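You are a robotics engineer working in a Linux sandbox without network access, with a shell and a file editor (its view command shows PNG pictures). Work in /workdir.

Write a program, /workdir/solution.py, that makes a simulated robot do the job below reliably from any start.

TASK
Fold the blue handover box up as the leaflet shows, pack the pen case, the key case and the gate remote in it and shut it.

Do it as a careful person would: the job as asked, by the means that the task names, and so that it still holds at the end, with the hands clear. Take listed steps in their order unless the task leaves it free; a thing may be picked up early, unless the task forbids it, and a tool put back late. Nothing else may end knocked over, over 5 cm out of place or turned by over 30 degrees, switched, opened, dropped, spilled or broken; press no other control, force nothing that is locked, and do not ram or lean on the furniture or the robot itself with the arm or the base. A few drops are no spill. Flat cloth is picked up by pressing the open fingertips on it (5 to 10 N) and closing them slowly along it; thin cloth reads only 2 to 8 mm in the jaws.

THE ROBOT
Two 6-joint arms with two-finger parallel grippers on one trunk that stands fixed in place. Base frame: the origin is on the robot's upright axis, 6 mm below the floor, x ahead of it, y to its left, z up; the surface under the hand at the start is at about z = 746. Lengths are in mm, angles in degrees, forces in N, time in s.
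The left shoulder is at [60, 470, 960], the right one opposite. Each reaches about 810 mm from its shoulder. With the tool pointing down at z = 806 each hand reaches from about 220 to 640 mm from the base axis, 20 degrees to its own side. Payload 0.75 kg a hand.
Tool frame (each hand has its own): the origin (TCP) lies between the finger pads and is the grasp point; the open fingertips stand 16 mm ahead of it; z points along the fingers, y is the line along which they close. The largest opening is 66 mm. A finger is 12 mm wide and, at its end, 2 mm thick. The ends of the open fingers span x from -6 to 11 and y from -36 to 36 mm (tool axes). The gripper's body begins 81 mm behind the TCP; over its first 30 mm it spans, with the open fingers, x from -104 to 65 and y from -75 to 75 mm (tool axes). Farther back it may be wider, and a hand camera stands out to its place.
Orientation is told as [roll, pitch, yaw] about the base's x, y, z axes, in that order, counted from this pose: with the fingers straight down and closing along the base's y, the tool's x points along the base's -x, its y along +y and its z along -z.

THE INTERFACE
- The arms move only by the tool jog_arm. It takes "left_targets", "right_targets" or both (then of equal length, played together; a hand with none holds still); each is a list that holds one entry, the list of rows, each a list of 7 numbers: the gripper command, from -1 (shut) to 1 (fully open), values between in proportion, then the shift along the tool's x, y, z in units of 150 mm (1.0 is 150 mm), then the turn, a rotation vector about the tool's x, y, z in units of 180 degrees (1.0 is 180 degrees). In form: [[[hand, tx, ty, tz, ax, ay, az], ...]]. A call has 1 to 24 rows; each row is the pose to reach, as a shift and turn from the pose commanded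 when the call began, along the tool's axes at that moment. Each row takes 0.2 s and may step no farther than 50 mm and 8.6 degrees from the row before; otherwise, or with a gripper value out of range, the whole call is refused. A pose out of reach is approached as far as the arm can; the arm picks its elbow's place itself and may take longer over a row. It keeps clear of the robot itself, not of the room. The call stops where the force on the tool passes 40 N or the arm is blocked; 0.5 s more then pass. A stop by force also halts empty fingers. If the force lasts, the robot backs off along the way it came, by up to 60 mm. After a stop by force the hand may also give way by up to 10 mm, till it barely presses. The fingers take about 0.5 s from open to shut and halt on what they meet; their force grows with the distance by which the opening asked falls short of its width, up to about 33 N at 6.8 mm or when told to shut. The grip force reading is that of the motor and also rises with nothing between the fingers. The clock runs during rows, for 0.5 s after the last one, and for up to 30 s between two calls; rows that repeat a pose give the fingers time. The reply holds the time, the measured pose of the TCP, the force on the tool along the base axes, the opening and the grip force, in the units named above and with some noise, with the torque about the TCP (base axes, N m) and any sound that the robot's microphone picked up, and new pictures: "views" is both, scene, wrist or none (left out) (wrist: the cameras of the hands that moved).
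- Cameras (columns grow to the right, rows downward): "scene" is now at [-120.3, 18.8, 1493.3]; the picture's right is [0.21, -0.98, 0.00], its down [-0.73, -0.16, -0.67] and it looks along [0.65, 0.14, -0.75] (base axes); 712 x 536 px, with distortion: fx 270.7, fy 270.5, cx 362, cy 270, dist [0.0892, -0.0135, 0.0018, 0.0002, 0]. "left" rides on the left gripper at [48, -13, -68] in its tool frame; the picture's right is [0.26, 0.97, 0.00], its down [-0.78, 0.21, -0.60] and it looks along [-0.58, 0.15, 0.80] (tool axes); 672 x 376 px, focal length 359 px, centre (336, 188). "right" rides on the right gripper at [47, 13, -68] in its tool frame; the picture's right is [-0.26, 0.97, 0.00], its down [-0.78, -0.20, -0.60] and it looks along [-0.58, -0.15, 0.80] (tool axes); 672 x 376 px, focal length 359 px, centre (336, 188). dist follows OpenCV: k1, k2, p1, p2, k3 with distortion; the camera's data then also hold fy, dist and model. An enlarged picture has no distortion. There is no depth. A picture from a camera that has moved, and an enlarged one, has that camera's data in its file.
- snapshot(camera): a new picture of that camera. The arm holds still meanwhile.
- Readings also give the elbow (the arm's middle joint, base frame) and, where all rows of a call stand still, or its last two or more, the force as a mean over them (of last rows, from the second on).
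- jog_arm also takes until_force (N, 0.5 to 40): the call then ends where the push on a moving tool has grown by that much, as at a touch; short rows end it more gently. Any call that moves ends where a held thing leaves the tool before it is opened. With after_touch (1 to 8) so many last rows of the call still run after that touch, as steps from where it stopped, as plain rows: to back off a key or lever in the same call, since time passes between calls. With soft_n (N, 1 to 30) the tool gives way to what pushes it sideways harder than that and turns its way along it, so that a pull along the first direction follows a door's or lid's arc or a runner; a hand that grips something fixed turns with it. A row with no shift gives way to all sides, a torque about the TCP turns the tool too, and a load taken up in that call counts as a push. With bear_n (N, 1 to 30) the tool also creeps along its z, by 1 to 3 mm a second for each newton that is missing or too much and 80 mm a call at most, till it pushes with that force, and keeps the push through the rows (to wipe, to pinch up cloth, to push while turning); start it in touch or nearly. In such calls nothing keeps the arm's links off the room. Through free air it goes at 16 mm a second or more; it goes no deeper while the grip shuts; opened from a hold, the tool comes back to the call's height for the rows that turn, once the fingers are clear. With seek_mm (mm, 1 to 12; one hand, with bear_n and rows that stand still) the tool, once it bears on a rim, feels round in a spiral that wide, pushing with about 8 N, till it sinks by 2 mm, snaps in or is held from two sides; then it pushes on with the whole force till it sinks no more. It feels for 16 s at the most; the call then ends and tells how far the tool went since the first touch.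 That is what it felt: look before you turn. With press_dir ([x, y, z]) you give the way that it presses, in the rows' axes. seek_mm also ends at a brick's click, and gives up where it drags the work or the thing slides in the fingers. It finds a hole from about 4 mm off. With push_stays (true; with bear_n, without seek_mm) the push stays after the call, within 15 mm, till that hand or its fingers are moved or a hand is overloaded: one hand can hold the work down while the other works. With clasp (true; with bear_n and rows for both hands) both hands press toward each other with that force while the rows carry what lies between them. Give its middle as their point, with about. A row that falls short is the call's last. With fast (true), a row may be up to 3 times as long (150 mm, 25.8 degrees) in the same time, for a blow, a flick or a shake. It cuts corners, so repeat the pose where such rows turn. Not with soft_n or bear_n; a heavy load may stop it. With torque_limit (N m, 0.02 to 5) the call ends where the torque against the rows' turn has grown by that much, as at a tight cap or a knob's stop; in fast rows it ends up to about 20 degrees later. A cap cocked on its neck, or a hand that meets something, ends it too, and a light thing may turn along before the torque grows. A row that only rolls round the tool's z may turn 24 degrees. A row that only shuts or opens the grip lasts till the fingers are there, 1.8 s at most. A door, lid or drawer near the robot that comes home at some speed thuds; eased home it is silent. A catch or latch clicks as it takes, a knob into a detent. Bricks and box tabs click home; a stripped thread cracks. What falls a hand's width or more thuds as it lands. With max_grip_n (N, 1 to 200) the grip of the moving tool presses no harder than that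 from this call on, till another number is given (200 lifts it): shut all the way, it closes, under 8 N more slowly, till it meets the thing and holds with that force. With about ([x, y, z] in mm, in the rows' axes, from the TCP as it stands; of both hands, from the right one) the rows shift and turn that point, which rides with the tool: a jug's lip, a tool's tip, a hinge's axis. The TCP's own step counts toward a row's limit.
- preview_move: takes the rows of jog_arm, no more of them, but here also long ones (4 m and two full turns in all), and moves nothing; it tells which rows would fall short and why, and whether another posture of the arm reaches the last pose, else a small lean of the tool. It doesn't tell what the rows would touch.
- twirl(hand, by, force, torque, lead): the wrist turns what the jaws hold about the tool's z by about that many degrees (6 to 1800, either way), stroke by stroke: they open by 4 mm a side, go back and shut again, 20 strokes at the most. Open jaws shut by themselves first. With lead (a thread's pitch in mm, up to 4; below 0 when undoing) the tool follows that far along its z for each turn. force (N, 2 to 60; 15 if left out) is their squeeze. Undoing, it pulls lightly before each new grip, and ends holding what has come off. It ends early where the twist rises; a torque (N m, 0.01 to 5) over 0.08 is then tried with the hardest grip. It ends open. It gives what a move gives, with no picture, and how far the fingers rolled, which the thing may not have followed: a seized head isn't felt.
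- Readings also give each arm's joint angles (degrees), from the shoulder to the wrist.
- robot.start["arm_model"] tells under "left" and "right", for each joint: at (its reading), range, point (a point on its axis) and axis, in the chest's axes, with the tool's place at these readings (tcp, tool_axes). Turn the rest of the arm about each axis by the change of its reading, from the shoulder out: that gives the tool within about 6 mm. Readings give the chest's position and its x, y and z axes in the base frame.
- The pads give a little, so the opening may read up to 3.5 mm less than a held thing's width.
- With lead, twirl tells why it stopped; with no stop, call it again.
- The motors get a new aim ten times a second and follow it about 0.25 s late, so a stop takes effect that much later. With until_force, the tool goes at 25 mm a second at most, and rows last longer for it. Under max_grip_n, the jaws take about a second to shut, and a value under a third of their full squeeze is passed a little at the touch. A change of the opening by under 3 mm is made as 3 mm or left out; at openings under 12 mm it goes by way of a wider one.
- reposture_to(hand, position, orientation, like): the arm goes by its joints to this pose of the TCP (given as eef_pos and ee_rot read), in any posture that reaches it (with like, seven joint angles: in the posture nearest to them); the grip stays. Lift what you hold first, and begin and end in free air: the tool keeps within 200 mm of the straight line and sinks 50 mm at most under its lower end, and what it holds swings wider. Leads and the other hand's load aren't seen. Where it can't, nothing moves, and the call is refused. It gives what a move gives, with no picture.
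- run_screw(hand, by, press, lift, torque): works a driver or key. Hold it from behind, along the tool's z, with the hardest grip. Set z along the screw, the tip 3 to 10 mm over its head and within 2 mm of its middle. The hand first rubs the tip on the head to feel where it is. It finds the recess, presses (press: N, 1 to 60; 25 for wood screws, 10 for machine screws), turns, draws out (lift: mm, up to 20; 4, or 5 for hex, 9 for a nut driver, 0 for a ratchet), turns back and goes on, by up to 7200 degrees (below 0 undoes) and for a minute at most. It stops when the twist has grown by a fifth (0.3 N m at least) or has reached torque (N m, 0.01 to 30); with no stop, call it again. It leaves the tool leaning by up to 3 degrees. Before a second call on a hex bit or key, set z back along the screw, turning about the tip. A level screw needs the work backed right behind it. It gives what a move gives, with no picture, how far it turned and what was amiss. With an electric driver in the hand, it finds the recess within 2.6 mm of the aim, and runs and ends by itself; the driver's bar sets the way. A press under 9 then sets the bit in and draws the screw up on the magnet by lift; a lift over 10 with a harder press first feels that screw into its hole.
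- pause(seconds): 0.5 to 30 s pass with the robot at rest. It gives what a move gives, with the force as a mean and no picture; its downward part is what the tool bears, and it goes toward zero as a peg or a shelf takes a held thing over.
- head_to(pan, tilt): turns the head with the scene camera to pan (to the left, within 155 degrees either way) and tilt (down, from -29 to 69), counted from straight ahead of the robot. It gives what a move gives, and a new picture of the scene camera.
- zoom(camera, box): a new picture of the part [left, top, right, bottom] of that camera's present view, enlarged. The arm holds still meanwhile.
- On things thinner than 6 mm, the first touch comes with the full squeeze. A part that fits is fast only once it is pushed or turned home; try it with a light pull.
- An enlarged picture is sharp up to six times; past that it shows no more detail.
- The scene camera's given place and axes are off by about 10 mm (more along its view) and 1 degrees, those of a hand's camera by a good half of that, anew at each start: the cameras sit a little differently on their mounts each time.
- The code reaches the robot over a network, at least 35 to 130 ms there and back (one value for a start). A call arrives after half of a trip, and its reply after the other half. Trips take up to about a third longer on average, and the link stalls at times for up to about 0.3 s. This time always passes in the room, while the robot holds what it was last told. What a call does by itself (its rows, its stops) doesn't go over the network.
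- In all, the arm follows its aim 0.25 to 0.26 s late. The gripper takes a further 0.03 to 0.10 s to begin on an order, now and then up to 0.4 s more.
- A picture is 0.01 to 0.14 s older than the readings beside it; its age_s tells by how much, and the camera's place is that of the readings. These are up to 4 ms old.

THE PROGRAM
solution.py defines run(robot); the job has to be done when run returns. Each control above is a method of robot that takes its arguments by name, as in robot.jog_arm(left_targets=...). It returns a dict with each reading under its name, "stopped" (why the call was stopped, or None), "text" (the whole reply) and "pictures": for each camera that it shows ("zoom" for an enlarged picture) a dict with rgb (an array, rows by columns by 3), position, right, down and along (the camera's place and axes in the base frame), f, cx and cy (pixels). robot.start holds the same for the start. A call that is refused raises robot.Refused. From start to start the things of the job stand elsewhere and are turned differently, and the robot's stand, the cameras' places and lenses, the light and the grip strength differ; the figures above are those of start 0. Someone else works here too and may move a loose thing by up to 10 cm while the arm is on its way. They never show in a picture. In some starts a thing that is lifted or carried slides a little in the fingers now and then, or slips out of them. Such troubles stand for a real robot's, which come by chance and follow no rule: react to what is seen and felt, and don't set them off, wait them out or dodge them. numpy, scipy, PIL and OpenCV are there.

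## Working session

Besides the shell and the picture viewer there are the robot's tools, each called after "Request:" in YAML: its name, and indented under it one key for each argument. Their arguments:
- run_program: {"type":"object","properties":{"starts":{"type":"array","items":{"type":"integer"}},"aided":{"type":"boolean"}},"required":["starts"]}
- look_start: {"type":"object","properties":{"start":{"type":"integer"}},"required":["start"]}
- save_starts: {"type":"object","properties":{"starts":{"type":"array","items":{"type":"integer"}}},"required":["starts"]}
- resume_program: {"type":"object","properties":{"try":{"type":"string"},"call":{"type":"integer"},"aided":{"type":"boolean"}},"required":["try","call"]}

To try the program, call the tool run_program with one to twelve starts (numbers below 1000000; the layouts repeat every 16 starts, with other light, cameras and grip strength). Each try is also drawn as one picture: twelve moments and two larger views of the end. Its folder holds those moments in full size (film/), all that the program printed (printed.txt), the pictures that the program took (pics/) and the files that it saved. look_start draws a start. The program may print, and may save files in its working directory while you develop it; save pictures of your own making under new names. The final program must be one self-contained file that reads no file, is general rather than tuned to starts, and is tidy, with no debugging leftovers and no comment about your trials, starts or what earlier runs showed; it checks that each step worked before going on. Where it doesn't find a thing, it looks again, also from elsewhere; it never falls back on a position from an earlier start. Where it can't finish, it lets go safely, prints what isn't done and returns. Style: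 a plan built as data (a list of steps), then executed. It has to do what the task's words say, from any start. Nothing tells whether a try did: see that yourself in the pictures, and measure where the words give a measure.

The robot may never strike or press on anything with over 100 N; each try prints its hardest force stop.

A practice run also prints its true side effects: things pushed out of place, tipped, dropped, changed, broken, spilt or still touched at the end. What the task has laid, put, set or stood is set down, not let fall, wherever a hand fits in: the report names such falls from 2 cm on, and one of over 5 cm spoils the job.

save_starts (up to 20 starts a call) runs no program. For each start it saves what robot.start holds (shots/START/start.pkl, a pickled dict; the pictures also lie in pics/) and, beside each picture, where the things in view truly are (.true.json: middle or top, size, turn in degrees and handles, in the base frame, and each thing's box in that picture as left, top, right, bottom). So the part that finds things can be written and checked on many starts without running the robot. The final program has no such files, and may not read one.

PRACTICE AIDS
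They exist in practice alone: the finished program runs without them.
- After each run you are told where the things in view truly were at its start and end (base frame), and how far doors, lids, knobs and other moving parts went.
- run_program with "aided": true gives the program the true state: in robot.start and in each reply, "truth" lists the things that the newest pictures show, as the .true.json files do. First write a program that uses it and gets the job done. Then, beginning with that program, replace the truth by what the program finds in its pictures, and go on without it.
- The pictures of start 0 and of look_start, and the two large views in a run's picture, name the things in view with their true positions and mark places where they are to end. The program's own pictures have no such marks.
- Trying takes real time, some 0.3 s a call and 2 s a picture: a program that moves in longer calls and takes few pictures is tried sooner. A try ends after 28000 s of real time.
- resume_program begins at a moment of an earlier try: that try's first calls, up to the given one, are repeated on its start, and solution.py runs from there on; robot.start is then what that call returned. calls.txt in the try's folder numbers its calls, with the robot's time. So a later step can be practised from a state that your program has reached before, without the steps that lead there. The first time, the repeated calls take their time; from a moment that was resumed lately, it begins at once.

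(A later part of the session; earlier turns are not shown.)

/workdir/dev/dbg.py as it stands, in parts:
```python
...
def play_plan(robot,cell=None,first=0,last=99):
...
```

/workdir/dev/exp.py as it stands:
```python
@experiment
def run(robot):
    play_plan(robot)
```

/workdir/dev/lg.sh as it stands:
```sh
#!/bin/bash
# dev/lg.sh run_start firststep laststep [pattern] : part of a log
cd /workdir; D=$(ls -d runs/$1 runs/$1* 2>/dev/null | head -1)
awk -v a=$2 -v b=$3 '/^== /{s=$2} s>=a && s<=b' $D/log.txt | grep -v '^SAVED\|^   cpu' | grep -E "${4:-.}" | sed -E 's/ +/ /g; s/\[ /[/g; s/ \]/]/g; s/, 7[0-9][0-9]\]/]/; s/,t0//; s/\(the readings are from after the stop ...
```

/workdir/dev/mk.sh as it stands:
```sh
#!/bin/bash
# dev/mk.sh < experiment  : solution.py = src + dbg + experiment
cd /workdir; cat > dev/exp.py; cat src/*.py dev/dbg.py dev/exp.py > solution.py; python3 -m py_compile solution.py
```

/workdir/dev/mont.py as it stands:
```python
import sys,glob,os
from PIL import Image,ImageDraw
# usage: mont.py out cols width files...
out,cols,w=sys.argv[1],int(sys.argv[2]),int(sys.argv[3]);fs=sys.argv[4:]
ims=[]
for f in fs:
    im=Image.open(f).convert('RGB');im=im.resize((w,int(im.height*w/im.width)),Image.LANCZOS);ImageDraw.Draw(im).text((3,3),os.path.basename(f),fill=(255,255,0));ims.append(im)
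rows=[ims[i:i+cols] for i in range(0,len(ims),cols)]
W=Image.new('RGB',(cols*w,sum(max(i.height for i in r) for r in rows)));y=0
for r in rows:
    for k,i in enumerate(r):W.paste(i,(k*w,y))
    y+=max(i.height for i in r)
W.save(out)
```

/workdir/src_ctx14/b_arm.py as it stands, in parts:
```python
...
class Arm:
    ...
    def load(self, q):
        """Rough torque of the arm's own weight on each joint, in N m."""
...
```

```bash
cd /workdir && bash dev/mk.sh <<'E'
@experiment
def run(robot): play_plan(robot,load(robot,'092_start1/state_18.pkl'),20,24)
E
bash dev/lg.sh 098_start21 14 16 . | cut -c1-170 | head -90
```

```text
== 14 raise the front wall
[376] look 583/637 [391. 211.] 44 F=-0.2(-0.0)
 plan 0.4 [391. 211.] 14 [0.0, 0.0]
 stroke left -20.0 1 0 0.0
[382] clamp tip [-92.2 -14.6 24.4] F [0.7 0.3 2.4] w 2.1 22.5 L=92.0
[384] look 364/384 [392. 211.] 15 
 stroke right 0 1 0 0.0
[391] under tip [-55.7 -166.2 16.1] F [0.3 0.3 -4.6] w 65.9 0.1 L=90.7 F=10.3 T=6.2 I=5.3
[394] up tip [-50.8 -112.7 83.8] F [-8.4 -7.4 0.9] w 65.9 0.1 L=92.0 R=85.3 LF=88.8 RF=85.5 F=61.6 I=6.2
[397] look 304/359 [392. 213.] 15 LF=81.8(88.8) F=34.7(33.1)
== 15 crease the front wall's top
[398] look 310/359 [393. 213.] 15 LF=82.7(88.8) F=30.9(33.1) T=0.1(1.3) I=7.6(1.4)
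 plan 1.5 [393. 108.] 25 [0.0, 0.4, 0.0]
[405] look 445/466 [394. 106.] 25 L=85.1(86.4) I=7.7(1.4)
 stroke left -15 -1 0 0.4
[411] look 527/582 [400. 109.] 24 I=8.1(1.3)
 stroke right -25 1 0 0.1
[420] bent tip [-5.3 -127.6 5.] F [-5.4 -4.7 11.] w 3.9 16.7 L=86.3 R=87.0 LF=81.1 RB=88.8 F=-0.0 T=65.5 I=39.4
[423] look 528/578 [401. 110.] 24 F=5.6(8.9) T=32.1(36.7) I=27.8(19.8)
== 16 roll the inner wall over into its slots
[424] look 524/577 [401. 110.] 24 F=5.7(8.9) T=31.8(36.7) I=28.0(19.8)
 stroke right -25 1 1 0.1
[427] rolled -145,48 x0.0 tip [-11.1 -149.6 49.3] F [-6.6 -2.5 2.4] w 19.7 0.1 F=11.6 T=38.0
[428] rolled -129,58 x0.6 tip [-17.5 -119.2 60.5] F [6.8 -0.1 -3.7] w 40.7 0.1 F=31.9 T=46.5 I=23.8
[429] rolled -111,64 x-0.7 tip [-17.7 -107.8 62.6] F [-7.3 -4.3 3.] w 55.7 0.0 F=38.0 T=51.7 I=26.6
[430] rolled -85,64 x-1.1 tip [-17.6 -85.5 61.1] F [-9. -3.8 4.4] w 61.5 0.1 L=84.3 LF=82.4 F=50.0 T=63.3 I=32.5
[431] rolled -74,66 x-1.1 tip [-16.6 -72.1 64.9] F [-9.1 -5.3 3.3] w 41.9 2.0 L=82.9 R=86.0 F=56.9 T=61.7 I=34.2
[432] rolled -59,72 x-1.3 tip [-15.8 -57. 72.2] F [-10.2 -6. 1.5] w 45.6 1.5 L=82.0 LF=86.4 RF=87.4 F=73.8 T=49.9 I=27.7
[433] rolled -50,72 x-1.5 tip [-14.3 -49.6 72.3] F [-6.8 -5.4 2.7] w 49.1 0.7 LF=87.6 F=79.6 T=48.5 I=26.2
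[434] rolled -44,70 x-1.5 tip [-14.2 -44.3 71.4] F [-8. -5.7 4.3] w 52.5 0.9 RF=88.6 RB=87.8 F=82.8
[435] rolled -40,54 x-1.5 tip [-16.4 -42.3 49.1] F [6.7 4.8 4.5] w 51.2 2.8 L=84.7 LF=88.5 T=59.2 I=48.8
[436] rolled -39,43 x-1.1 tip [-16.5 -46.2 33.2] F [4.8 4.2 1.4] w 46.8 2.1 L=86.8 F=86.3 I=73.7
[437] rolled -43,33 x-0.1 tip [-20.4 -45.4 24.2] F [4.9 3.5 1.5] w 41.7 0.9 F=87.6 T=65.3 I=76.7
[438] rolled -52,23 x0.2 tip [-21.5 -49.7 16.1] F [3.6 3.6 2.8] w 29.3 1.4 R=87.0 LF=89.4 I=88.4
[439] rolled -64,17 x-0.2 tip [-21.3 -60.4 13.] F [-3.8 -0.8 2.9] w 18.1 3.2 RF=89.5 F=89.0 I=101.5
 TXT 440 stopped in row 4 (right hand): the held thing left the tool
 TXT 441 stopped in row 1 (right hand): the held thing left the tool
[443] rolled -73,16 x-0.8 tip [-21.5 -69.3 11.7] F [5.8 7.7 0.8] w 8.3 21.5 L=88.3 R=88.4 RB=89.1 F=90.0 T=68.9 I=111.2
[444] clamp tip [-21.5 -73.5 11.7] F [5.5 7.6 1.1] w 8.3 21.7 
[446] rocked 8 tip [-22.7 -73. 8.6] F [0.4 2.1 6.3] w 8.4 20.9 
[447] rocked 14 tip [-25.4 -73.2 4.2] F [3.8 2.3 6.3] w 8.4 21.6 
[451] clamp tip [-20.9 -73.7 14.5] F [0.9 3.1 0.3] w 8.3 22.4 T=64.5 I=115.3
[453] rocked 8 tip [-22.1 -73. 11.6] F [-0.4 0.5 7.5] w 8.3 21.9 
[454] rocked 14 tip [-24.3 -73.1 7.6] F [1.7 3. 8.1] w 8.3 21.7 
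[455] rocked 20 tip [-27.1 -72.9 3.2] F [1.8 1.5 14.2] w 8.4 22.1 
[460] clamp tip [-19.8 -73.4 14.8] F [2.9 3.8 -0.3] w 8.3 21.4 T=62.3 I=117.3
[462] rocked 8 tip [-21.1 -73. 11.9] F [-1.1 1.2 7.4] w 8.3 22.5 
[463] rocked 14 tip [-22.9 -73.1 7.7] F [1.2 1.4 9.6] w 8.3 22.1 
[464] rocked 20 tip [-25.6 -72.8 3.1] F [1.1 0.4 15.1] w 8.4 22.3 
[467] opened tip [-24.8 -75.6 3.1] F [-3.1 -1.9 4.2] w 26.5 0.4 T=60.8 I=111.2
[472] top tip [-16.1 -71.5 54.4] F [12.9 6.9 21.5] w 0.0 16.1 L=89.6 R=89.6 LF=86.8 RF=86.8 F=49.6 T=41.0 I=80.6
While trying to roll the inner wall over into its slots: the front wall has not locked
[483] trouble tip [-8.9 33.1 71.5] F [-1. -0.2 -4.2] w 0.0 17.5 L=86.2 R=86.0 LF=83.9 RF=84.2 RB=87.6 T=39.6 I=69.9
[489] look 660/736 [400. 110.] 24 F=50.7 T=34.7 I=74.9
 stroke left -15 -1 0 0.4
[495] look 541/612 [407. 112.] 23 
 stroke right -25 1 0.65 0.4
[501] rolled -59,72 x0.0 tip [-23.2 -49. 69.9] F [-5.3 -3.7 1.] w 45.8 1.0 L=84.4 LF=88.7 RF=88.9 F=84.4
[502] rolled -44,68 x-1.5 tip [-16.5 -44.5 67.3] F [-7.5 -6.1 3.1] w 48.9 0.6 F=86.4
[503] rolled -40,46 x-1.4 tip [-18.2 -41.8 42.3] F [-0.6 -2.3 0.8] w 45.1 0.9 L=86.3 F=82.2 T=41.8 I=78.4
[504] rolled -39,43 x-1.1 tip [-19.2 -43.4 35.2] F [-2.9 0.5 1.3] w 45.6 1.7 R=86.9 F=84.4 T=38.4 I=91.3
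[505] rolled -43,33 x-0.5 tip [-21.5 -48.7 22.4] F [-6.8 -2.6 2.7] w 40.5 0.6 L=87.7 F=87.6 T=49.8 I=98.3
[506] rolled -52,23 x0.3 tip [-23.6 -50.8 17.1] F [-3.5 -2.5 2.3] w 29.5 0.9 T=52.6 I=101.2
[507] rolled -64,17 x0.1 tip [-22.4 -61.7 13.7] F [-5.8 -4.6 3.2] w 16.7 0.9 F=89.6 T=56.6 I=112.3
[508] rolled -73,16 x-0.3 tip [-21.5 -68.4 13.] F [-3.3 -1.4 0.8] w 9.7 2.6 LF=90.0 RF=90.0 T=60.0 I=118.7
[509] clamp tip [-21.4 -73.4 13.] F [-5.7 -1.2 1.8] w 8.3 20.5 F=90.5
[511] rocked 8 tip [-23. -73.2 10.6] F [-1.1 -1.6 4.4] w 8.4 20.5 R=87.9
[512] rocked 14 tip [-25.2 -73.3 7.1] F [1.9 0.1 6.7] w 8.4 20.9 T=61.2
[513] rocked 20 tip [-28.2 -73.1 3.2] F [1. -0.4 13.5] w 8.4 20.7 I=117.7
[518] clamp tip [-20.8 -74.1 16.8] F [-1. -0.8 -8.1] w 8.4 12.9 T=60.1 I=119.4
[520] rocked 8 tip [-23.8 -73.8 13.] F [-2.2 -0.6 4.5] w 8.5 13.4 
[521] rocked 14 tip [-26.7 -73.9 8.2] F [-0.2 -1. 5.7] w 8.5 12.8 T=61.1 I=118.4
[522] rocked 20 tip [-29.9 -73.8 3.1] F [-0.3 0.3 11.3] w 8.7 13.2 
[527] clamp tip [-18.6 -74.4 15.1] F [2.4 2.2 -6.8] w 8.8 6.4 
[529] rocked 8 tip [-19.8 -74.1 12.7] F [-3.2 -2.1 7.] w 8.3 21.7 
[530] rocked 14 tip [-22.7 -74. 8.9] F [1.7 0.1 6.7] w 8.3 21.8 
[531] rocked 20 tip [-25.6 -73.9 3.8] F [1.2 -0.6 13.6] w 8.4 21.9 T=62.2 I=117.4
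[534] opened tip [-26. -72. 4.] F [-0.1 0.4 1.1] w 26.6 0.7 F=89.1 T=58.8 I=107.4
[542] top tip [-16.6 -73. 55.4] F [4.2 0.1 21.3] w 0.0 17.0 LF=85.8 RF=85.8 F=50.3 T=40.5 I=79.3
While trying to roll the inner wall over into its slots: the front wall has not locked
[551] trouble tip [-12.1 32.6 69.7] F [0.3 -1.4 -3.2] w 0.0 17.6 L=86.2 R=86.8 LF=84.1 RF=84.6 I=71.1
[557] look 662/741 [405. 111.] 23 F=49.4 T=47.3 I=66.2
 stroke left 0 -1 0 0.0
[563] look 528/594 [405. 110.] 23 T=47.4(39.6) I=66.0(71.1)
 stroke right -25 1 1 0.1
[571] rolled -59,72 x0.0 tip [-22.3 -49. 69.3] F [-9.5 -4.9 1.1] w 46.5 1.0 L=84.6 R=85.4 LF=88.7 RF=88.8 F=84.1 T=39.5
[572] rolled -44,68 x-1.4 tip [-14.9 -45.9 65.5] F [-8.5 -5.2 3.] w 46.2 0.6 F=87.6
[573] rolled -40,46 x-1.2 tip [-16.6 -41.3 39.9] F [8.9 1.7 -0.7] w 45.1 1.2 L=86.2 F=82.9 T=40.9 I=81.5
[574] rolled -39,43 x-1.0 tip [-21.2 -49.2 20.5] F [7.5 5.5 -2.7] w 45.2 0.8 L=88.4 R=88.4 F=87.3 T=48.8 I=99.8
[575] rolled -43,33 x0.5 tip [-25.8 -44. 14.6] F [6.9 4.7 -1.] w 39.8 0.7 I=97.5
```

Request:
resume_program:
  try: "092_start1"
  call: 672
  aided: true

```text
start 1: the program ran to its end; ended at 1929 s after 183 calls; force stops 0; side effects: none; picture: runs/099_start1/film.png
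truly, at the start (base frame, mm): blue handover box middle [512.0, 216.0, 733.0], turned -27.0 degrees; pen case middle [372.0, -117.0, 746.0], turned -130.0 degrees; blue handover box inside top [513.0, 217.0, 734.0], turned -27.0 degrees; key case middle [294.0, -12.0, 746.0], turned -127.0 degrees; gate remote middle [311.0, -88.0, 745.0], turned -139.0 degrees; blue handover box left front ear middle [357.0, 177.0, 733.0], turned to -0.0 degrees (shut 90.0, open 0.0); handover goods tray middle [325.0, -74.0, 736.0], turned -132.0 degrees; blue handover box left side middle [406.0, 271.0, 733.0], turned to 0.0 degrees (shut 90.0, open 0.0); blue handover box front wall middle [464.0, 122.0, 733.0], turned to -0.0 degrees (shut 90.0, open 0.0); blue handover box wall top middle [450.0, 97.0, 733.0], turned to -0.0 degrees (shut 90.0, open 0.0); blue handover box inner wall middle [437.0, 72.0, 733.0], turned to -0.0 degrees (shut 90.0, open 0.0); blue handover box left back ear middle [454.0, 363.0, 733.0], turned to 0.0 degrees (shut 90.0, open 0.0); blue handover box back wall middle [560.0, 309.0, 733.0], turned to -0.0 degrees (shut 90.0, open 0.0); blue handover box right front ear middle [570.0, 67.0, 733.0], turned to -0.0 degrees (shut 90.0, open 0.0); blue handover box right side middle [618.0, 160.0, 733.0], turned to 0.0 degrees (shut 90.0, open 0.0); blue handover box left lid wing middle [511.0, 450.0, 733.0], turned to 0.0 degrees (shut 90.0, open 0.0)
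truly, at the end (base frame, mm): blue handover box middle [511.0, 50.0, 733.0], turned 41.0 degrees; pen case middle [372.0, -117.0, 746.0], turned -130.0 degrees; blue handover box inside top [510.0, 52.0, 734.0], turned 41.0 degrees; key case middle [294.0, -12.0, 746.0], turned -127.0 degrees; gate remote middle [311.0, -88.0, 745.0], turned -139.0 degrees; blue handover box lid flap middle [341.0, 245.0, 842.0], turned to 62.1 degrees (shut 90.0, open 0.0); blue handover box right lid wing middle [455.0, 248.0, 808.0], turned to 93.6 degrees (shut 90.0, open 0.0); blue handover box lid middle [385.0, 194.0, 789.0], turned to -0.9 degrees (shut 90.0, open 0.0); blue handover box left lid wing middle [323.0, 133.0, 807.0], turned to 99.0 degrees (shut 90.0, open 0.0); blue handover box back wall middle [444.0, 127.0, 745.0], turned to 26.9 degrees (shut 90.0, open 0.0); blue handover box right back ear middle [508.0, 153.0, 759.0], turned to 82.8 degrees (shut 90.0, open 0.0); blue handover box left back ear middle [410.0, 66.0, 758.0], turned to 85.9 degrees (shut 90.0, open 0.0); blue handover box right side middle [582.0, 112.0, 759.0], turned to 89.1 degrees (shut 90.0, open 0.0); blue handover box left side middle [440.0, -11.0, 759.0], turned to 90.7 degrees (shut 90.0, open 0.0); blue handover box wall top middle [561.0, -7.0, 784.0], turned to 88.0 degrees (shut 90.0, open 0.0); blue handover box inner wall middle [558.0, -4.0, 759.0], turned to 91.2 degrees (shut 90.0, open 0.0)
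truly, parts that move: blue handover box left front ear turns from 90 (shut) to 0 (open) degrees: -0 at the start, -0 to 89.6 on the way, 89.6 at the end; blue handover box left side turns from 90 (shut) to 0 (open) degrees: 0 at the start, 0 to 90.9 on the way, 90.7 at the end; blue handover box front wall turns from 90 (shut) to 0 (open) degrees: -0 at the start, -0 to 89.8 on the way, 89.4 at the end; blue handover box wall top turns from 90 (shut) to 0 (open) degrees: -0 at the start, -0 to 89.5 on the way, 88 at the end; blue handover box inner wall turns from 90 (shut) to 0 (open) degrees: -0 at the start, -0 to 91.6 on the way, 91.2 at the end; blue handover box left back ear turns from 90 (shut) to 0 (open) degrees: 0 at the start, 0 to 87 on the way, 85.9 at the end; blue handover box back wall turns from 90 (shut) to 0 (open) degrees: -0 at the start, -0 to 36.4 on the way, 26.9 at the end; blue handover box right front ear turns from 90 (shut) to 0 (open) degrees: -0 at the start, -0 to 89.6 on the way, 89.6 at the end
```

```bash
cd /workdir && bash dev/lg.sh 099_start1 20 24 . | cut -c1-170 | head -60; grep -h "bent tip" runs/09[68]*/log.txt | cut -c1-170 | sed 's/box\[[^]]*\],[-0-9]*,t[0-9.]* //'
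```

```text
== 20 fold in the lid's left wing
[673] look 470/507 [477. 105.] 30 B=33.6 flap=1.6(1.4) LW=0.6
 plan 1.2 [507. 75.] 10 [0.4, 0.0]
[676] look 465/486 [507. 76.] 10 
 stroke left -72 -1 0 0.0
[681] clamp tip [-121.3 213.5 102.1] F [-2.1 1.8 2.4] w 1.8 33.3 L=90.9 R=89.2 LF=89.6 RF=89.6 LB=87.0 RB~84.5 F=89.5 T=89.5 I=91.1 B~34.5 lid=3.6 flap=1.4 RW~1.4
[684] turned tip [-64.1 202.8 114.8] F [-4.5 2.9 0.1] w 1.8 33.3 lid=2.0 flap=-16.3 LW=144.3
[688] look 518/543 [509. 75.] 10 B=34.4 flap=-6.8(-5.6) LW=85.9(85.4)
== 21 crease the left wing well
[689] look 519/543 [509. 75.] 10 B=34.4 flap=-6.7(-5.6) LW=85.9(85.4)
 plan 1.2 [524. 60.] 10 [0.3, 0.3]
[696] look 546/573 [525. 62.] 10 
 stroke left -120.0 1 0 0.3
[702] tipped tip [-49.3 198.6 105.3] F [-3.4 1.3 2.5] w 65.9 0.0 LW=91.2
 TXT 703 stopped in row 11 (left hand): the held thing left the tool
[706] nipped tip [-40.6 207.6 99.1] F [2.7 -0.4 -3.1] w 16.9 2.1 box[522, 73],11,t4 B=35.6 lid=-0.5 flap=-4.1 LW=162.4
[710] look 308/583 [527. 67.] 10 L=86.2(90.8) B=37.9 lid=-2.9 flap=-17.2(-4.5) LW=80.5(96.6)
[711] look 319/584 [527. 67.] 10 B=39.3 flap=-15.4(-4.5) LW=79.7(96.6)
 plan 1.3 [527. 52.] 10 [0.3, 0.3]
[719] look 429/584 [526. 53.] 10 R=85.1(89.2) B=39.0(33.4) LW=85.4
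 stroke left -120.0 1 0 0.3
[724] tipped tip [-48.7 199.3 105.5] F [-3.1 0.8 2.5] w 65.9 0.3 box[523, 54],9,t1 B=31.4 lid=0.5 LW=97.9
[727] nipped tip [-42.8 205.6 97.9] F [3.1 -1. -5.6] w 15.1 1.7 box[522, 55],11,t3 B=33.6 LW=165.8
[731] look 381/579 [527. 49.] 10 R=80.2(89.2) B=37.8 flap=-14.0(-4.5) LW=66.8(79.7)
[732] look 380/577 [527. 49.] 10 R=80.2(89.2) B=37.6 flap=-14.0(-4.5) LW=67.0(79.7)
 plan 0.7 [527. 49.] 10 [0.2, 0.0]
[733] look 377/578 [527. 49.] 10 R=80.1(89.2) flap=-14.0(-4.5) LW=66.8(79.7)
 stroke left -72 1 0 0.0
[736] clamp tip [-101.4 200.8 120.8] F [-0.9 2. 1.2] w 1.8 33.6 box[525, 53],9,t3 lid=2.1 LW=70.2
[738] turned tip [-63. 209. 111.2] F [-3.9 1.2 1.3] w 1.8 33.1 box[523, 54],10,t2 flap=-11.9 LW=148.1
[742] look 427/564 [529. 49.] 10 R=85.0(89.2) B=37.2 flap=-16.4(-5.6) LW=80.6(88.6)
 plan 1.0 [529. 49.] 10 [0.2, 0.3]
[743] look 426/564 [528. 49.] 10 flap=-16.6(-5.6) LW=80.6(88.6)
 stroke left -120.0 1 0 0.3
[747] tipped tip [-49.7 202.1 102.4] F [-4.2 1.7 3.4] w 64.1 0.6 box[526, 52],9,t2 B=30.8 lid=0.4 flap=-5.6 LW=98.7
[750] nipped tip [-40.9 209.4 93.5] F [1.3 0.2 -4.] w 14.0 1.9 box[528, 55],10,t9 B=32.0 lid=-1.2 LW=164.1
[754] look FAILED 189/494 [528. 49.] 10 B=45.2 flap=-12.1(-5.4) LW=27.6(98.9)
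[757] look FAILED 189/494 [528. 49.] 10 B=45.2(32.6) flap=-2.4 LW=27.7
[759] look FAILED 192/495 [528. 49.] 10 B=45.3(32.6) flap=5.5 LW=27.6
While trying to crease the left wing well: the box does not look as it should
[760] trouble tip [-176.3 497.2 316.4] F [1.2 -0.2 -3.8] w 65.9 0.0 box[527, 55],10,t8 LW~98.9
[767] look 607/660 [529. 48.] 11 R=90.0 LB=85.4 RB=83.2 B=29.5 lid=0.3(-1.2) flap=-6.2(-5.4) LW=100.1(98.9)
 plan 0.8 [529. 48.] 11 [0.2, 0.4]
 stroke right -40 1 0 0.2
[777] clamp tip [-5.9 -75.7 17.8] F [-5.5 -5.7 2.6] w 8.3 32.8 B=31.0
[778] look 518/548 [530. 47.] 11 
 stroke left -120.0 1 0 0.4
[785] tipped tip [-48.2 210.5 92.6] F [-3. 0.6 3.4] w 65.9 0.4 B=28.2 LW=101.6
[788] nipped tip [-42.2 215.2 85.5] F [2.1 -0.5 -7.] w 16.9 1.3 box[526, 56],12,t1 B=31.2 LW=164.0
[792] look 477/601 [531. 51.] 11 R=86.0(89.1) B=32.4 lid=-4.5 flap=-14.7(-5.4) LW=91.6(99.0)
== 22 fold in the lid's right wing
[793] look 483/547 [531. 49.] 11 B=27.9 lid=-1.0 flap=-4.5(-5.4) LW=98.8(99.0) RW=7.8
 plan 0.5 [531. 49.] 21 [0.2, 0.0]
[798] look 552/593 [533. 46.] 20 RW=4.3
 stroke left 72 1 0 0.0
[806] clamp tip [121.3 227.8 79.9] F [6.6 -2. -1.5] w 1.8 32.4 box[528, 53],21,t1 LB=86.1 B~29.2 RW=5.9
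[809] turned tip [63.3 222.9 93.] F [1.2 -0.6 2.3] w 1.8 33.1 box[528, 55],20,t1 flap=-13.5 RW=144.0
[813] look 538/595 [533. 47.] 20 B=24.8 flap=-4.8(-5.6) RW=81.4(85.2)
== 23 crease the right wing well
[814] look 538/595 [532. 47.] 20 B=24.9 flap=-4.8(-5.6) RW=81.4(85.2)
[431 1046s] bent tip [  -7.3 -128.7    3.4] F [-6.6 -6.2 12.1] w 2.7 20.1 L=86.4 LF=86.1 F=-0.0 T=92.2 I=16.8 lid=-0.0
[385 932s] bent tip [  -6.3 -127.3    4. ] F [-2.2 -2.8  8.1] w 3.7 24.3 L=86.5 R=90.2 LF=78.8 RB=77.7 F=-0.0 T=82.0 I=26.6
[556 1244s] bent tip [  -3.5 -127.6    4.5] F [-4.8 -4.9  8.1] w 3.0 22.0 L=87.1 LF=84.3 F=-0.0 T=85.8 I=22.8
[530 1182s] bent tip [  -3.8 -127.6    4.5] F [-1.5 -2.8  8.2] w 3.1 32.9 L=86.1 R=86.2 LF=86.0 RB=78.7 F=1.5 T=83.7 I=24.5
[445 1062s] bent tip [  -4.9 -129.1    4.7] F [-2.4 -4.8  6.8] w 4.2 18.9 L=86.8 LF=80.1 F=-0.0 T=79.7 I=24.8
[470 1092s] bent tip [  -4.  -128.8    4.2] F [-2.8 -5.4  9. ] w 3.2 24.1 L=86.4 LF=78.8 F=-0.0 T=86.9 I=22.2
[532 1195s] bent tip [  -2.5 -128.1    3.7] F [-0.8 -4.1  7.5] w 4.0 22.0 L=86.3 LF=85.2 F=-0.0 T=79.1 I=27.9
[445 1058s] bent tip [  -4.  -128.     5.9] F [-2.8 -2.5  6.9] w 3.1 24.2 L=86.3 R=86.8 LF=83.9 RB=75.7 F=-0.0 T=74.2 I=32.6
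[502 1172s] bent tip [  -4.1 -128.8    3.7] F [-2.6 -4.5  7.8] w 4.1 20.1 L=86.9 R=86.7 LF=86.6 F=-0.0 T=78.9 I=26.5
[401 950s] bent tip [  -4.1 -127.9    4.8] F [ 0.7 -4.9  8.7] w 2.5 26.5 L=86.3 LF=80.1 F=-0.0 T=95.7 I=12.3
[482 1077s] bent tip [  -5.7 -128.6    5.6] F [ 0.5 -2.5  6.5] w 3.5 27.4 L=86.4 R=86.6 LF=78.9 RB=73.6 F=1.7 T=78.8 I=27.4
[432 980s] bent tip [  -5.9 -127.3    3.8] F [ 0.1 -1.2  8.4] w 3.3 25.8 L=86.4 LF=80.0 F=-0.0 T=85.0 I=24.7
[428 1046s] bent tip [  -5.5 -127.2    5. ] F [-0.8 -2.4  7.2] w 2.9 24.7 L=86.7 LF=86.9 F=-0.0 T=78.1 I=28.5
[475 1086s] bent tip [  -5.3 -127.9    3.7] F [-0.8 -2.7  8.2] w 2.8 27.7 L=86.0 LF=79.0 F=-0.0 T=90.0 I=19.3
[420 1000s] bent tip [  -5.3 -127.6    5. ] F [-5.4 -4.7 11. ] w 3.9 16.7 L=86.3 R=87.0 LF=81.1 RB=88.8 F=-0.0 T=65.5 I=39.4
[590 1316s] bent tip [  -2.3 -128.     4. ] F [-3.2 -4.9  7. ] w 3.0 33.3 L=86.0 LF=85.3 F=1.3 T=86.0 I=23.3
[452 1026s] bent tip [  -6.5 -127.7    3.8] F [-3.2 -3.6 10.2] w 3.4 21.5 L=86.1 R=86.2 LF=79.7 F=-0.0 T=82.8 I=26.0
[482 1116s] bent tip [  -3.5 -128.9    3.7] F [-3.8 -4.2 10.1] w 3.9 22.9 L=85.8 LF=84.9 F=-0.0 T=79.3 I=28.3
[445 1006s] bent tip [  -3.6 -128.     6.1] F [-3.4 -3.   7.1] w 3.1 23.2 L=86.1 R=87.2 LF=78.4 F=2.2 T=86.3 I=19.2
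[1095 2165s] bent tip [  -4.2 -128.2    4. ] F [-2.8 -4.3  7.6] w 3.1 30.4 L=86.6 LF=85.3 F=1.0 T=85.1 I=24.2
[463 1089s] bent tip [  -5.3 -127.9    3.6] F [-2.7 -3.4  9.6] w 4.0 23.5 L=85.5 R=86.2 LF=80.6 F=-0.0 T=76.9 I=31.0
[419 985s] bent tip [  -1.6 -128.4    6.8] F [-1.  -3.8  5.7] w 3.1 27.1 L=86.1 R=86.1 LF=79.8 F=2.9 T=85.3 I=19.6
```

```bash
cd /workdir && bash dev/lg.sh 099_start1 23 24 . | cut -c1-170 | head -40; ls runs/099_start1/my | grep -E 'tipped|nipped|trouble' | grep png; rm -f pics/m.png; python3 dev/mont.py pics/m.png 3 520 runs/099_start1/my/70*_tipped.png runs/099_start1/my/70*_nipped.png runs/099_start1/my/0710.png runs/099_start1/my/74*_tipped.png runs/099_start1/my/750_nipped.png runs/099_start1/my/760_trouble.png
```

```text
== 23 crease the right wing well
[814] look 538/595 [532. 47.] 20 B=24.9 flap=-4.8(-5.6) RW=81.4(85.2)
 plan 0.7 [517. 47.] 40 [0.2, 0.0]
[820] look 579/604 [518. 45.] 40 
 stroke left 132.0 -1 0 0.0
[825] tipped tip [53.5 220.2 81.] F [3.9 -1.7 -5.8] w 64.1 0.3 B~26.4 RW=110.6
[828] nipped tip [46.8 223.4 75.1] F [0.3 1.8 -3.7] w 17.3 1.6 RW=156.8
[832] look 574/597 [514. 45.] 41 B=24.3 flap=-5.1(-5.6) RW=94.1(93.7)
== 24 fold in the lid's flap
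[833] look 573/596 [514. 45.] 41 B=24.3 flap=-5.1(-5.6)
[837] look 619/643 [514. 45.] 41 
 stroke left -24 -1 0 0.6
[847] clamp tip [-5.3 282.1 84.] F [-0.1 -0.9 0.8] w 1.8 32.7 box[510, 52],41,t1 T~88.0 B=25.1 lid=-2.1
[850] turned tip [-2.6 248.8 95.4] F [-2.4 5.8 1.7] w 1.8 33.0 box[512, 54],42,t3 lid=0.8 flap=106.4
[854] look 711/746 [515. 44.] 41 B=26.0(26.9) flap=60.9(62.1)
ALL DONE L=90.7 R=89.1 LF~89.6 RF~89.6 LB=85.9 RB=82.8 F~89.4 T=88.0 I=91.2 B=26.9 lid=-0.9 flap=62.1 LW=99.0 RW=93.6
702_tipped.png
706_nipped.png
724_tipped.png
727_nipped.png
747_tipped.png
750_nipped.png
760_trouble.png
785_tipped.png
788_nipped.png
825_tipped.png
828_nipped.png
```

View /workdir/pics/m.png

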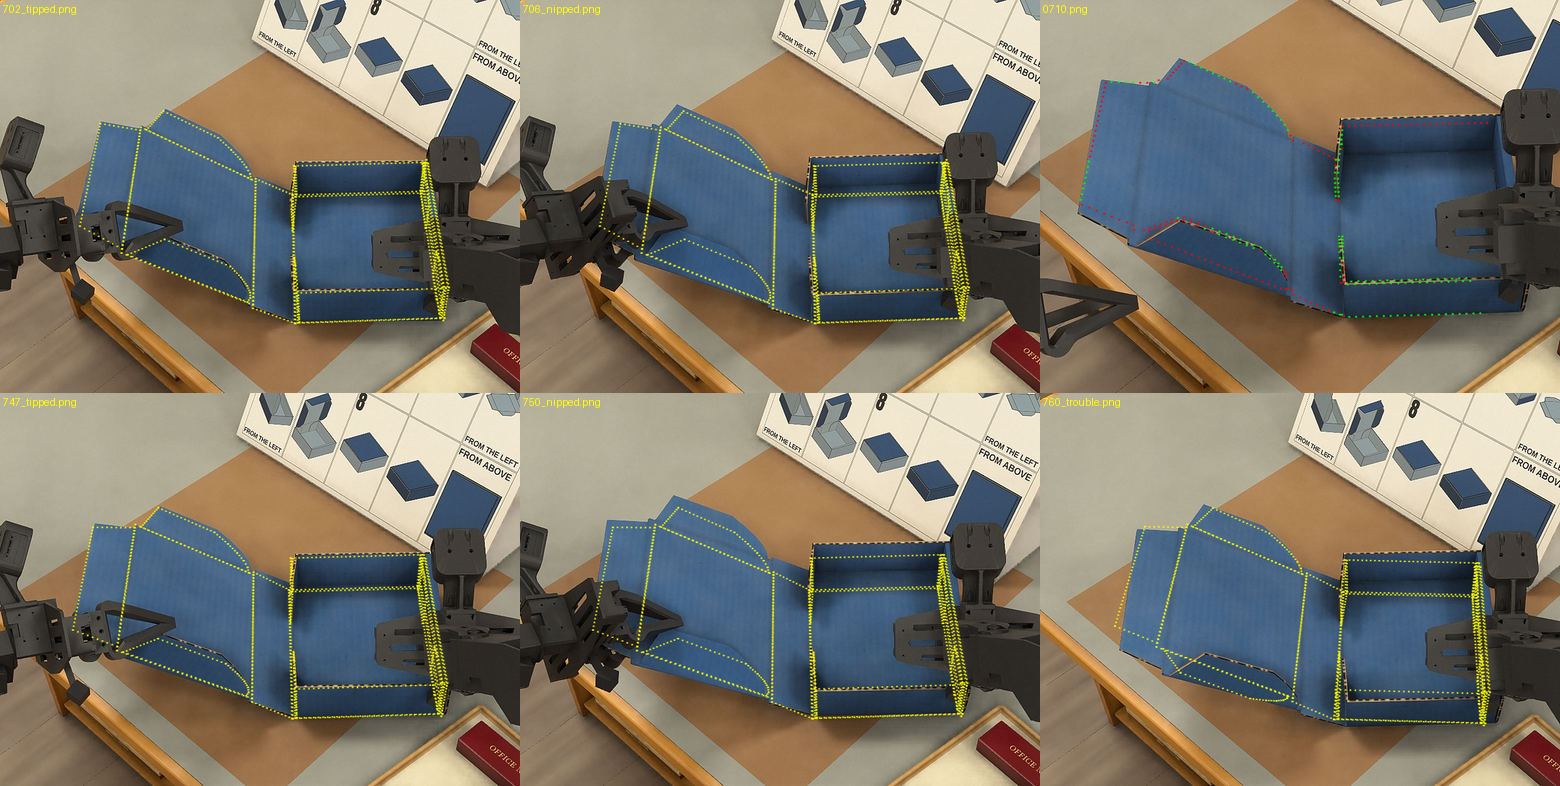

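```bash
cd /workdir && cat src/c_box.py; for d in runs/09[68]_start*; do echo -n "$(basename $d): "; awk '/^== 16/{f=1} /^== 17/{f=0} f' $d/log.txt | grep -E "rolled -73|rocked|click|clamp|\] top" | sed -E 's/tip \[ *[-0-9.]+ +[-0-9.]+ +([-0-9.]+) *\] F \[[^]]*\]/z\1/; s/box\[[^]]*\],[-0-9]*,t[0-9.]*//; s/\[[0-9]+ [0-9]+s\] //; s/ (L|R|LF|RF|LB|RB|F|I)[=~][-0-9.]+//g; s/TXT [0-9]+ .*click.*/CLICK/' | head -5 | tr '\n' '|' | tr -s ' ' | cut -c1-190; echo; done
```

```text
# ---------------------------------------------------------------- the box
# Box frame: origin in the middle of the floor panel, y toward the lid, z up.

CARD = 3.0
SIDE_X, WALL_Y, EAR_Y, WING_X = 94.0, 79.0, 75.5, 89.7
SIDE_H, WALL_H, TOP_W, INNER_H, LID_L, WING_H, FLAP_H = 50.8, 51.5, 6.7, 48.6, 147.9, 42.8, 42.8


def mirrored(half):
    return half + [(-x, y) for x, y in reversed(half)]


def blank_panels():
    """name: (parent, a point on the crease, the crease's axis, outline), all on the flat blank."""
    panels = {
        "floor": (None, None, None, mirrored([(94, -79), (94, 79)])),
        "front": ("floor", (0, -79), -X, mirrored([(95.7, -130.5), (95.7, -79)])),
        "top": ("front", (0, -130.5), -X, mirrored([(90.8, -137.2), (91, -130.5)])),
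        "inner": ("top", (0, -137.2), -X, mirrored([(33.8, -185.8), (36.2, -188.8), (67.3, -188.8),
                                                    (69.4, -185.8), (88.2, -185.8), (90.8, -137.2)])),
        "back": ("floor", (0, 79), X, mirrored([(94.3, 79), (94.3, 130.5)])),
        "lid": ("back", (0, 130.5), X, mirrored([(90, 130.5), (90, 278.4)])),
        "flap": ("lid", (0, 278.4), X, mirrored([(84.9, 278.4), (73.2, 321.2)])),
    }
    for s in (-1, 1):
        def outline(*points):
            return [(s * x, y) for x, y in points][::s]

        panels["side", s] = ("floor", (s * SIDE_X, 0), -s * Y, outline((94, -75.7), (144.8, -75.7), (144.8, 75.7), (94, 75.7)))
        panels["front ear", s] = (("side", s), (0, -EAR_Y), -X,
                                  outline((97, -75.5), (97, -135.5), (133, -135.5), (142.9, -115.3), (142.9, -75.5)))
        panels["back ear", s] = (("side", s), (0, EAR_Y), X,
                                 outline((142.9, 75.5), (142.9, 114.2), (133, 134), (97, 134), (97, 75.5)))
        panels["wing", s] = ("lid", (s * WING_X, 0), -s * Y,
                             outline((90, 136.6), (98, 138.4), (106.2, 143.8), (114.5, 152.6), (122.9, 165.1),
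                                     (132.5, 183.3), (132.5, 254.9), (90, 271.6)))
    return panels


PANELS = blank_panels()
NAMES = list(PANELS)
OUTLINES = [np.array(p[3], np.float32) for p in PANELS.values()]
SLOTS = [np.array([(s * 33.5, -74.9), (s * 33.5, -70.3), (s * 70, -70.3), (s * 70, -74.9)][::s], np.float32) for s in (-1, 1)]


def panel_map():
    """Which panel lies at each half millimetre of the flat blank (-1 for none)."""
    chart = np.full((1200, 800), -1, np.int32)
    for index, outline in list(enumerate(OUTLINES)) + [(-1, slot) for slot in SLOTS]:
        cv2.fillPoly(chart, [np.round((outline + 200) * 2).astype(np.int32)], index)
    return chart


PANEL_MAP = panel_map()


def panel_at(points):
    cells = np.clip(np.round((points[..., :2] + 200) * 2), 0, (799, 1199)).astype(int)
    return PANEL_MAP[cells[..., 1], cells[..., 0]]


def edge_samples():
    """Samples along the outlines: panel, whether the card is cut there, place, and outward direction."""
    samples = []
    for index, outline in list(enumerate(OUTLINES)) + [(0, slot) for slot in SLOTS]:
        for a, b in zip(outline, np.roll(outline, -1, axis=0)):
            count = int(norm(b - a) / 3)
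            out = unit(vec(b[1] - a[1], a[0] - b[0]))
            for share in (np.arange(count) + 0.5) / max(count, 1):
                point = a + (b - a) * share
                samples.append((index, panel_at(point + out) < 0, *point, 0, *out, 0))
    samples = np.array(samples)
    return samples[:, 0].astype(int), samples[:, 1] > 0, samples[:, 2:5], samples[:, 5:]


EDGE_PANEL, EDGE_CUT, EDGE_POINT, EDGE_OUT = edge_samples()


def face_points(outline):
    """Points all over a panel, its rim included."""
    rim = [np.linspace(a, b, 2 + int(norm(b - a) / 3)) for a, b in zip(outline, np.roll(outline, -1, axis=0))]
    grid = np.mgrid[-150:150:4, -190:324:4].reshape(2, -1).T.astype(float)
    inside = grid[[cv2.pointPolygonTest(outline, tuple(point), False) > 0 for point in grid]]
    return np.pad(np.vstack(rim + [inside]), ((0, 0), (0, 1)))


FACE_POINTS = [face_points(outline) for outline in OUTLINES]


def carried_by(name):
    """Indices of the panels that move with this panel's crease."""
    return [NAMES.index(name)] + [i for child in NAMES if PANELS[child][0] == name for i in carried_by(child)]


class Box:
    """Pose of the box and the angles of its creases."""

    def __init__(self, T, folds=None):
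        self.T = T
        self.folds = dict(folds or dict.fromkeys(NAMES[1:], 0.0))

    def folded(self, changes):
        return Box(self.T, {**self.folds, **changes})

    def at(self, x, y, z):
        return apply(self.T, (x, y, z))

    def frames(self):
        """For each panel, the pose that takes flat blank coordinates to the room."""
        frames = {"floor": self.T}
        for name in NAMES[1:]:
            parent, point, axis, _ = PANELS[name]
            frames[name] = frames[parent] @ about(vec(*point, 0), axis, self.folds[name])
        return frames

    def crease(self, name, along=0.0):
        """Frame at a crease, in the box's frame: on the parent panel's inner face, x toward that panel, y along the crease."""
        parent, point, axis, _ = PANELS[name]
        flat = pose(np.stack([np.cross(axis, Z), axis, Z], axis=1), vec(*point, CARD / 2) + np.abs(axis) * along)
        return inverse(self.T) @ self.frames()[parent] @ flat

    def solids(self):
        """Corners of each panel in the box's frame."""
        frames = Box(np.eye(4), self.folds).frames().values()
        return [apply(T, np.pad(outline, ((0, 0), (0, 1)))) for T, outline in zip(frames, OUTLINES)]

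    def rim(self):
        """Points along the cut edges and round the floor, in the box's frame."""
        frames = np.array(list(Box(np.eye(4), self.folds).frames().values()))[EDGE_PANEL]
        points = apply(frames, EDGE_POINT[:, None])[:, 0]
        return np.vstack([points[EDGE_CUT][::9], points[EDGE_PANEL == 0][::7], self.solids()[0]])

    def points(self, without=()):
        """Points all over the card, but for the panels with these indices."""
        return np.vstack([apply(T, FACE_POINTS[index]) for index, T in enumerate(self.frames().values()) if index not in without])

    def raised_points(self, without=()):
        """Points all over the card that stands up from the table."""
        points = self.points(without)
        return points[points[:, 2] > self.T[2, 3] + 2.5]

    def cast(self, eye, rays):
        """First panel that each ray from eye meets (-1 for none), and how many ray lengths away."""
        panel, depth = np.full(len(rays), -1), np.full(len(rays), np.inf)
        for index, T in enumerate(self.frames().values()):
            origin, way = apply(inverse(T), eye), rays @ T[:3, :3]
            along = (np.sign(origin[2]) * CARD / 2 - origin[2]) / (way[:, 2] + 1e-9)
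            hit = (along > 0) & (along < depth) & (panel_at(origin + way * along[:, None]) == index)
            panel[hit], depth[hit] = index, along[hit]
        return panel, depth
096_start1: 
096_start14: rolled -73,16 x-0.8 z17.6 w 21.1 31.2 T=95.8|clamp z17.4 w 21.1 31.2 |rocked 8 z15.6 w 8.6 22.8 T=74.6|rocked 14 z11.8 w 8.6 23.5 T=77.7| CLICK|

096_start15: rolled -73,16 x-1.2 z13. w 21.1 20.5 T=88.7|clamp z12.8 w 20.8 19.6 |rocked 8 z9.6 w 8.4 23.8 T=73.2|rocked 14 z4.9 w 8.4 24.2 T=76.2|rocked 20 z4. w 8.4 24.3 T=77.4|

096_start19: rolled -73,16 x-0.8 z16.9 w 20.2 25.5 T=89.4|clamp z16.8 w 19.4 23.3 T=87.6|rocked 8 z13.3 w 8.6 15.8 T=76.4|rocked 14 z7.1 w 8.6 15.9 T=79.4| CLICK|

096_start22: rolled -73,16 x-0.8 z16.8 w 21.2 30.6 |clamp z16.6 w 21.0 30.1 T=94.3|rocked 8 z14.7 w 8.2 28.7 T=73.2|rocked 14 z11.2 w 8.4 28.9 T=76.7| CLICK|

096_start26: rolled -73,16 x-0.1 z19.7 w 20.8 21.4 |clamp z19.4 w 20.5 21.3 T=96.1|rocked 8 z19.8 w 18.9 17.3 T=88.0|rocked 14 z18.8 w 18.6 17.0 T=86.5|rocked 20 z17.1 w 18.6 17.2 T=85.5|

096_start28: rolled -73,16 x-0.9 z16.6 w 21.8 23.7 |clamp z16.3 w 21.6 23.0 T=94.1|rocked 8 z15.8 w 17.2 17.6 T=79.9|rocked 14 z13.5 w 16.7 16.5 T=77.8|rocked 20 z6.3 w 8.6 20.9 T=73.7|

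096_start29: rolled -73,16 x-1.0 z15. w 22.0 32.0 T=95.4|clamp z14.8 w 21.6 31.1 T=94.4|rocked 8 z11.3 w 8.6 22.3 T=76.8| CLICK|rocked 14 z6.9 w 8.6 22.4 T=80.2|

096_start4: rolled -73,16 x-1.1 z15.5 w 16.0 18.1 T=76.9|clamp z15.4 w 15.5 16.9 T=75.8|rocked 8 z11.9 w 8.5 23.9 T=73.3|rocked 14 z7.9 w 8.3 23.9 T=74.4|rocked 20 z4. w 8.5 24.1 T=75.9|

096_start7: rolled -73,16 x-0.6 z17.6 w 21.4 24.6 |clamp z17.4 w 21.4 24.3 T=95.6|rocked 8 z17.2 w 15.6 19.5 T=77.1|rocked 14 z15.1 w 14.4 16.0 T=74.2|rocked 20 z9.7 w 8.6 20.1 T=76.6|

096_start8: rolled -73,16 x1.4 z22. w 19.6 24.9 |clamp z21.6 w 19.4 25.1 T=96.2|rocked 8 z21.7 w 18.4 22.3 T=90.4|rocked 14 z21.3 w 18.2 21.2 T=89.3|rocked 20 z20.1 w 18.0 20.9 T=88.0|

096_start9: rolled -73,16 x-0.5 z18.6 w 21.1 31.8 T=95.4|clamp z18.4 w 20.7 31.4 T=94.5|rocked 8 z16.4 w 8.6 26.6 T=74.9|rocked 14 z13.3 w 8.6 26.7 T=77.9| CLICK|

098_start16: rolled -73,16 x-0.6 z16.8 w 20.8 30.4 T=93.4|clamp z16.6 w 20.5 28.8 T=91.9|rocked 8 z14.1 w 8.2 32.9 T=74.1|rocked 14 z10.6 w 8.2 32.8 T=76.6| CLICK|

098_start17: rolled -73,16 x-0.9 z14.1 w 18.9 23.9 T=84.8|clamp z14.1 w 18.5 23.0 T=83.6|rocked 8 z11.4 w 8.5 21.2 T=72.2|rocked 14 z8. w 8.5 21.3 T=74.8|rocked 20 z3.4 w 8.5 21.3 T=77.5|

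098_start18: rolled -73,16 x-0.9 z12.8 w 22.1 28.4 T=92.0|clamp z12.7 w 21.6 28.9 T=91.0|rocked 8 z9.2 w 8.4 25.1 T=74.7|rocked 14 z5.3 w 8.4 25.2 T=77.4|rocked 20 z3.3 w 8.4 25.4 T=79.6|

098_start21: rolled -73,16 x-0.8 z11.7 w 8.3 21.5 T=68.9|clamp z11.7 w 8.3 21.7 |rocked 8 z8.6 w 8.4 20.9 |rocked 14 z4.2 w 8.4 21.6 |clamp z14.5 w 8.3 22.4 T=64.5|

098_start23: 
098_start24: rolled -73,16 x-0.3 z17.9 w 20.8 32.1 |clamp z17.6 w 20.8 31.2 T=95.0|rocked 8 z15.3 w 8.4 26.2 T=74.6|rocked 14 z11.4 w 8.4 26.2 T=77.5| CLICK|

098_start27: rolled -73,16 x-0.8 z15.6 w 15.7 18.7 T=76.5|clamp z14.9 w 8.6 11.9 T=73.1|rocked 8 z10.6 w 8.6 11.7 T=74.4|rocked 14 z6. w 8.3 33.3 T=75.5|rocked 20 z3.8 w 8.3 33.9 |

098_start30: rolled -73,16 x-0.6 z14.8 w 19.8 22.8 T=87.2|clamp z14.6 w 18.9 27.6 T=85.0|rocked 8 z11.1 w 8.4 20.3 T=74.3|rocked 14 z6.5 w 8.4 19.9 T=76.3|rocked 20 z3.3 w 8.4 20.9 T=78.5|

098_start31: clamp z24.4 w 2.0 32.9 |rolled -73,16 x-1.1 z15.5 w 18.5 27.6 T=83.9|clamp z15.4 w 18.0 26.0 T=81.8|rocked 8 z12.3 w 8.3 30.5 T=74.6|rocked 14 z8.5 w 8.3 31.2 T=76.7|

098_start35: rolled -73,16 x-0.4 z16.5 w 18.2 24.4 T=84.4|clamp z16.4 w 18.0 23.3 |rocked 8 z14. w 8.2 30.5 T=72.7|rocked 14 z10.5 w 8.2 31.5 T=74.3|rocked 20 z6.1 w 8.4 31.0 T=76.1|

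098_start38: rolled -73,16 x-0.1 z16.5 w 13.5 31.0 T=71.7|clamp z16.2 w 8.6 15.3 |rocked 8 z13.9 w 8.6 15.8 |rocked 14 z9.4 w 8.6 15.6 |rocked 20 z3.5 w 8.6 15.5 T=72.7|

098_start42: rolled -73,16 x-0.5 z18.3 w 21.1 27.6 |clamp z18. w 20.9 27.7 T=95.1|rocked 8 z16.9 w 8.3 29.9 T=72.0|rocked 14 z13.9 w 8.5 30.4 T=77.2| CLICK|
```

```bash
cd /workdir && cat > dev/ti.py <<'E'
import sys,re,glob
for d in sorted(sum([glob.glob('/workdir/runs/'+p) for p in sys.argv[1:]],[])):
    try:L=open(d+'/log.txt').read()
    except: continue
    if '== 16' not in L: continue
    a=L.find('== 15');s=L[a if a>=0 else L.find('== 16'):].split('== 17')[0];v={'F':0,'T':0,'I':0};out=[]
    for l in s.split('\n'):
        if ' tip ' not in l: continue
        for k in v:
            m=re.search(r' %s[=~]([-\d.]+)'%k,l)
            if m:v[k]=float(m[1])
        if 'bent' in l or re.search(r'rolled (-44|-40|-39|-43|-52|-64|-73)',l): out.append(f"{v['F']:.0f}/{v['T']:.0f}/{v['I']:.0f}")
        if 'rolled -73' in l:break
    print(d[14:].ljust(12),' '.join(o.ljust(10) for o in out))
E
python3 dev/ti.py '096*' '098*'
```

```text
096_start14  -0/92/17   82/55/21   83/76/39   86/86/44   88/95/41   88/97/51   88/97/62   88/96/64  
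096_start15  -0/82/27   79/58/24   81/78/40   83/71/58   87/81/60   88/90/64   88/93/68   88/89/74  
096_start19  -0/86/23   80/61/21   81/80/36   83/73/53   86/78/59   88/91/59   88/96/64   88/89/73  
096_start22  2/84/24    82/55/21   82/76/40   85/77/52   87/86/51   88/96/54   88/96/64   88/96/65  
096_start26  -0/80/25   84/54/18   83/71/37   85/83/41   88/91/46   88/97/48   89/97/62   89/97/62  
096_start28  -0/87/22   81/58/22   81/78/39   83/73/53   86/79/57   88/94/57   88/95/65   88/95/66  
096_start29  -0/79/28   80/57/25   83/72/45   86/85/48   88/90/50   89/97/56   89/97/63   89/95/65  
096_start4   -0/74/33   81/54/23   81/72/43   83/68/62   86/76/64   88/86/69   88/86/79   88/77/92  
096_start7   -0/79/26   84/55/20   82/71/40   85/81/48   88/89/47   88/96/53   88/96/63   88/96/63  
096_start8   -0/96/12   84/56/17   82/75/34   84/83/39   87/88/39   88/97/44   88/97/62   88/97/62  
096_start9   2/79/27    83/54/22   82/77/40   86/82/48   87/88/45   88/97/52   88/97/63   88/95/65  
098_start16  -0/85/25   81/56/23   82/71/44   85/78/51   87/85/51   88/96/53   88/96/63   88/93/68  
098_start17  -0/78/28   80/58/21   80/72/41   84/72/60   87/79/62   88/87/65   88/89/74   88/85/80  
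098_start18  -0/90/19   77/62/19   77/81/33   80/72/48   85/74/62   88/91/62   88/94/66   88/92/69  
098_start21  -0/66/39   83/48/26   83/59/49   86/59/74   88/65/77   88/65/88   89/65/102  90/69/111 
098_start24  1/86/23    82/57/21   82/67/43   85/83/44   87/88/47   88/97/50   88/97/62   88/97/64  
098_start27  -0/83/26   84/52/22   84/66/47   87/79/56   87/85/54   88/85/66   88/88/75   89/76/93  
098_start30  -0/79/28   80/58/26   82/77/43   84/73/58   86/80/58   88/89/64   88/93/68   88/87/76  
098_start31  2/86/19    83/56/17   79/82/30   80/77/42   86/78/56   88/93/59   88/94/66   88/84/82  
098_start35  1/85/24    82/55/22   80/76/40   82/67/61   85/74/61   88/86/64   88/93/68   88/84/81  
098_start38  -0/77/31   85/48/22   83/64/45   86/68/58   87/75/60   87/77/71   89/80/87   89/72/101 
098_start42  3/85/20    84/55/17   81/73/35   84/80/44   88/88/51   88/96/52   88/96/63   88/96/64  
```

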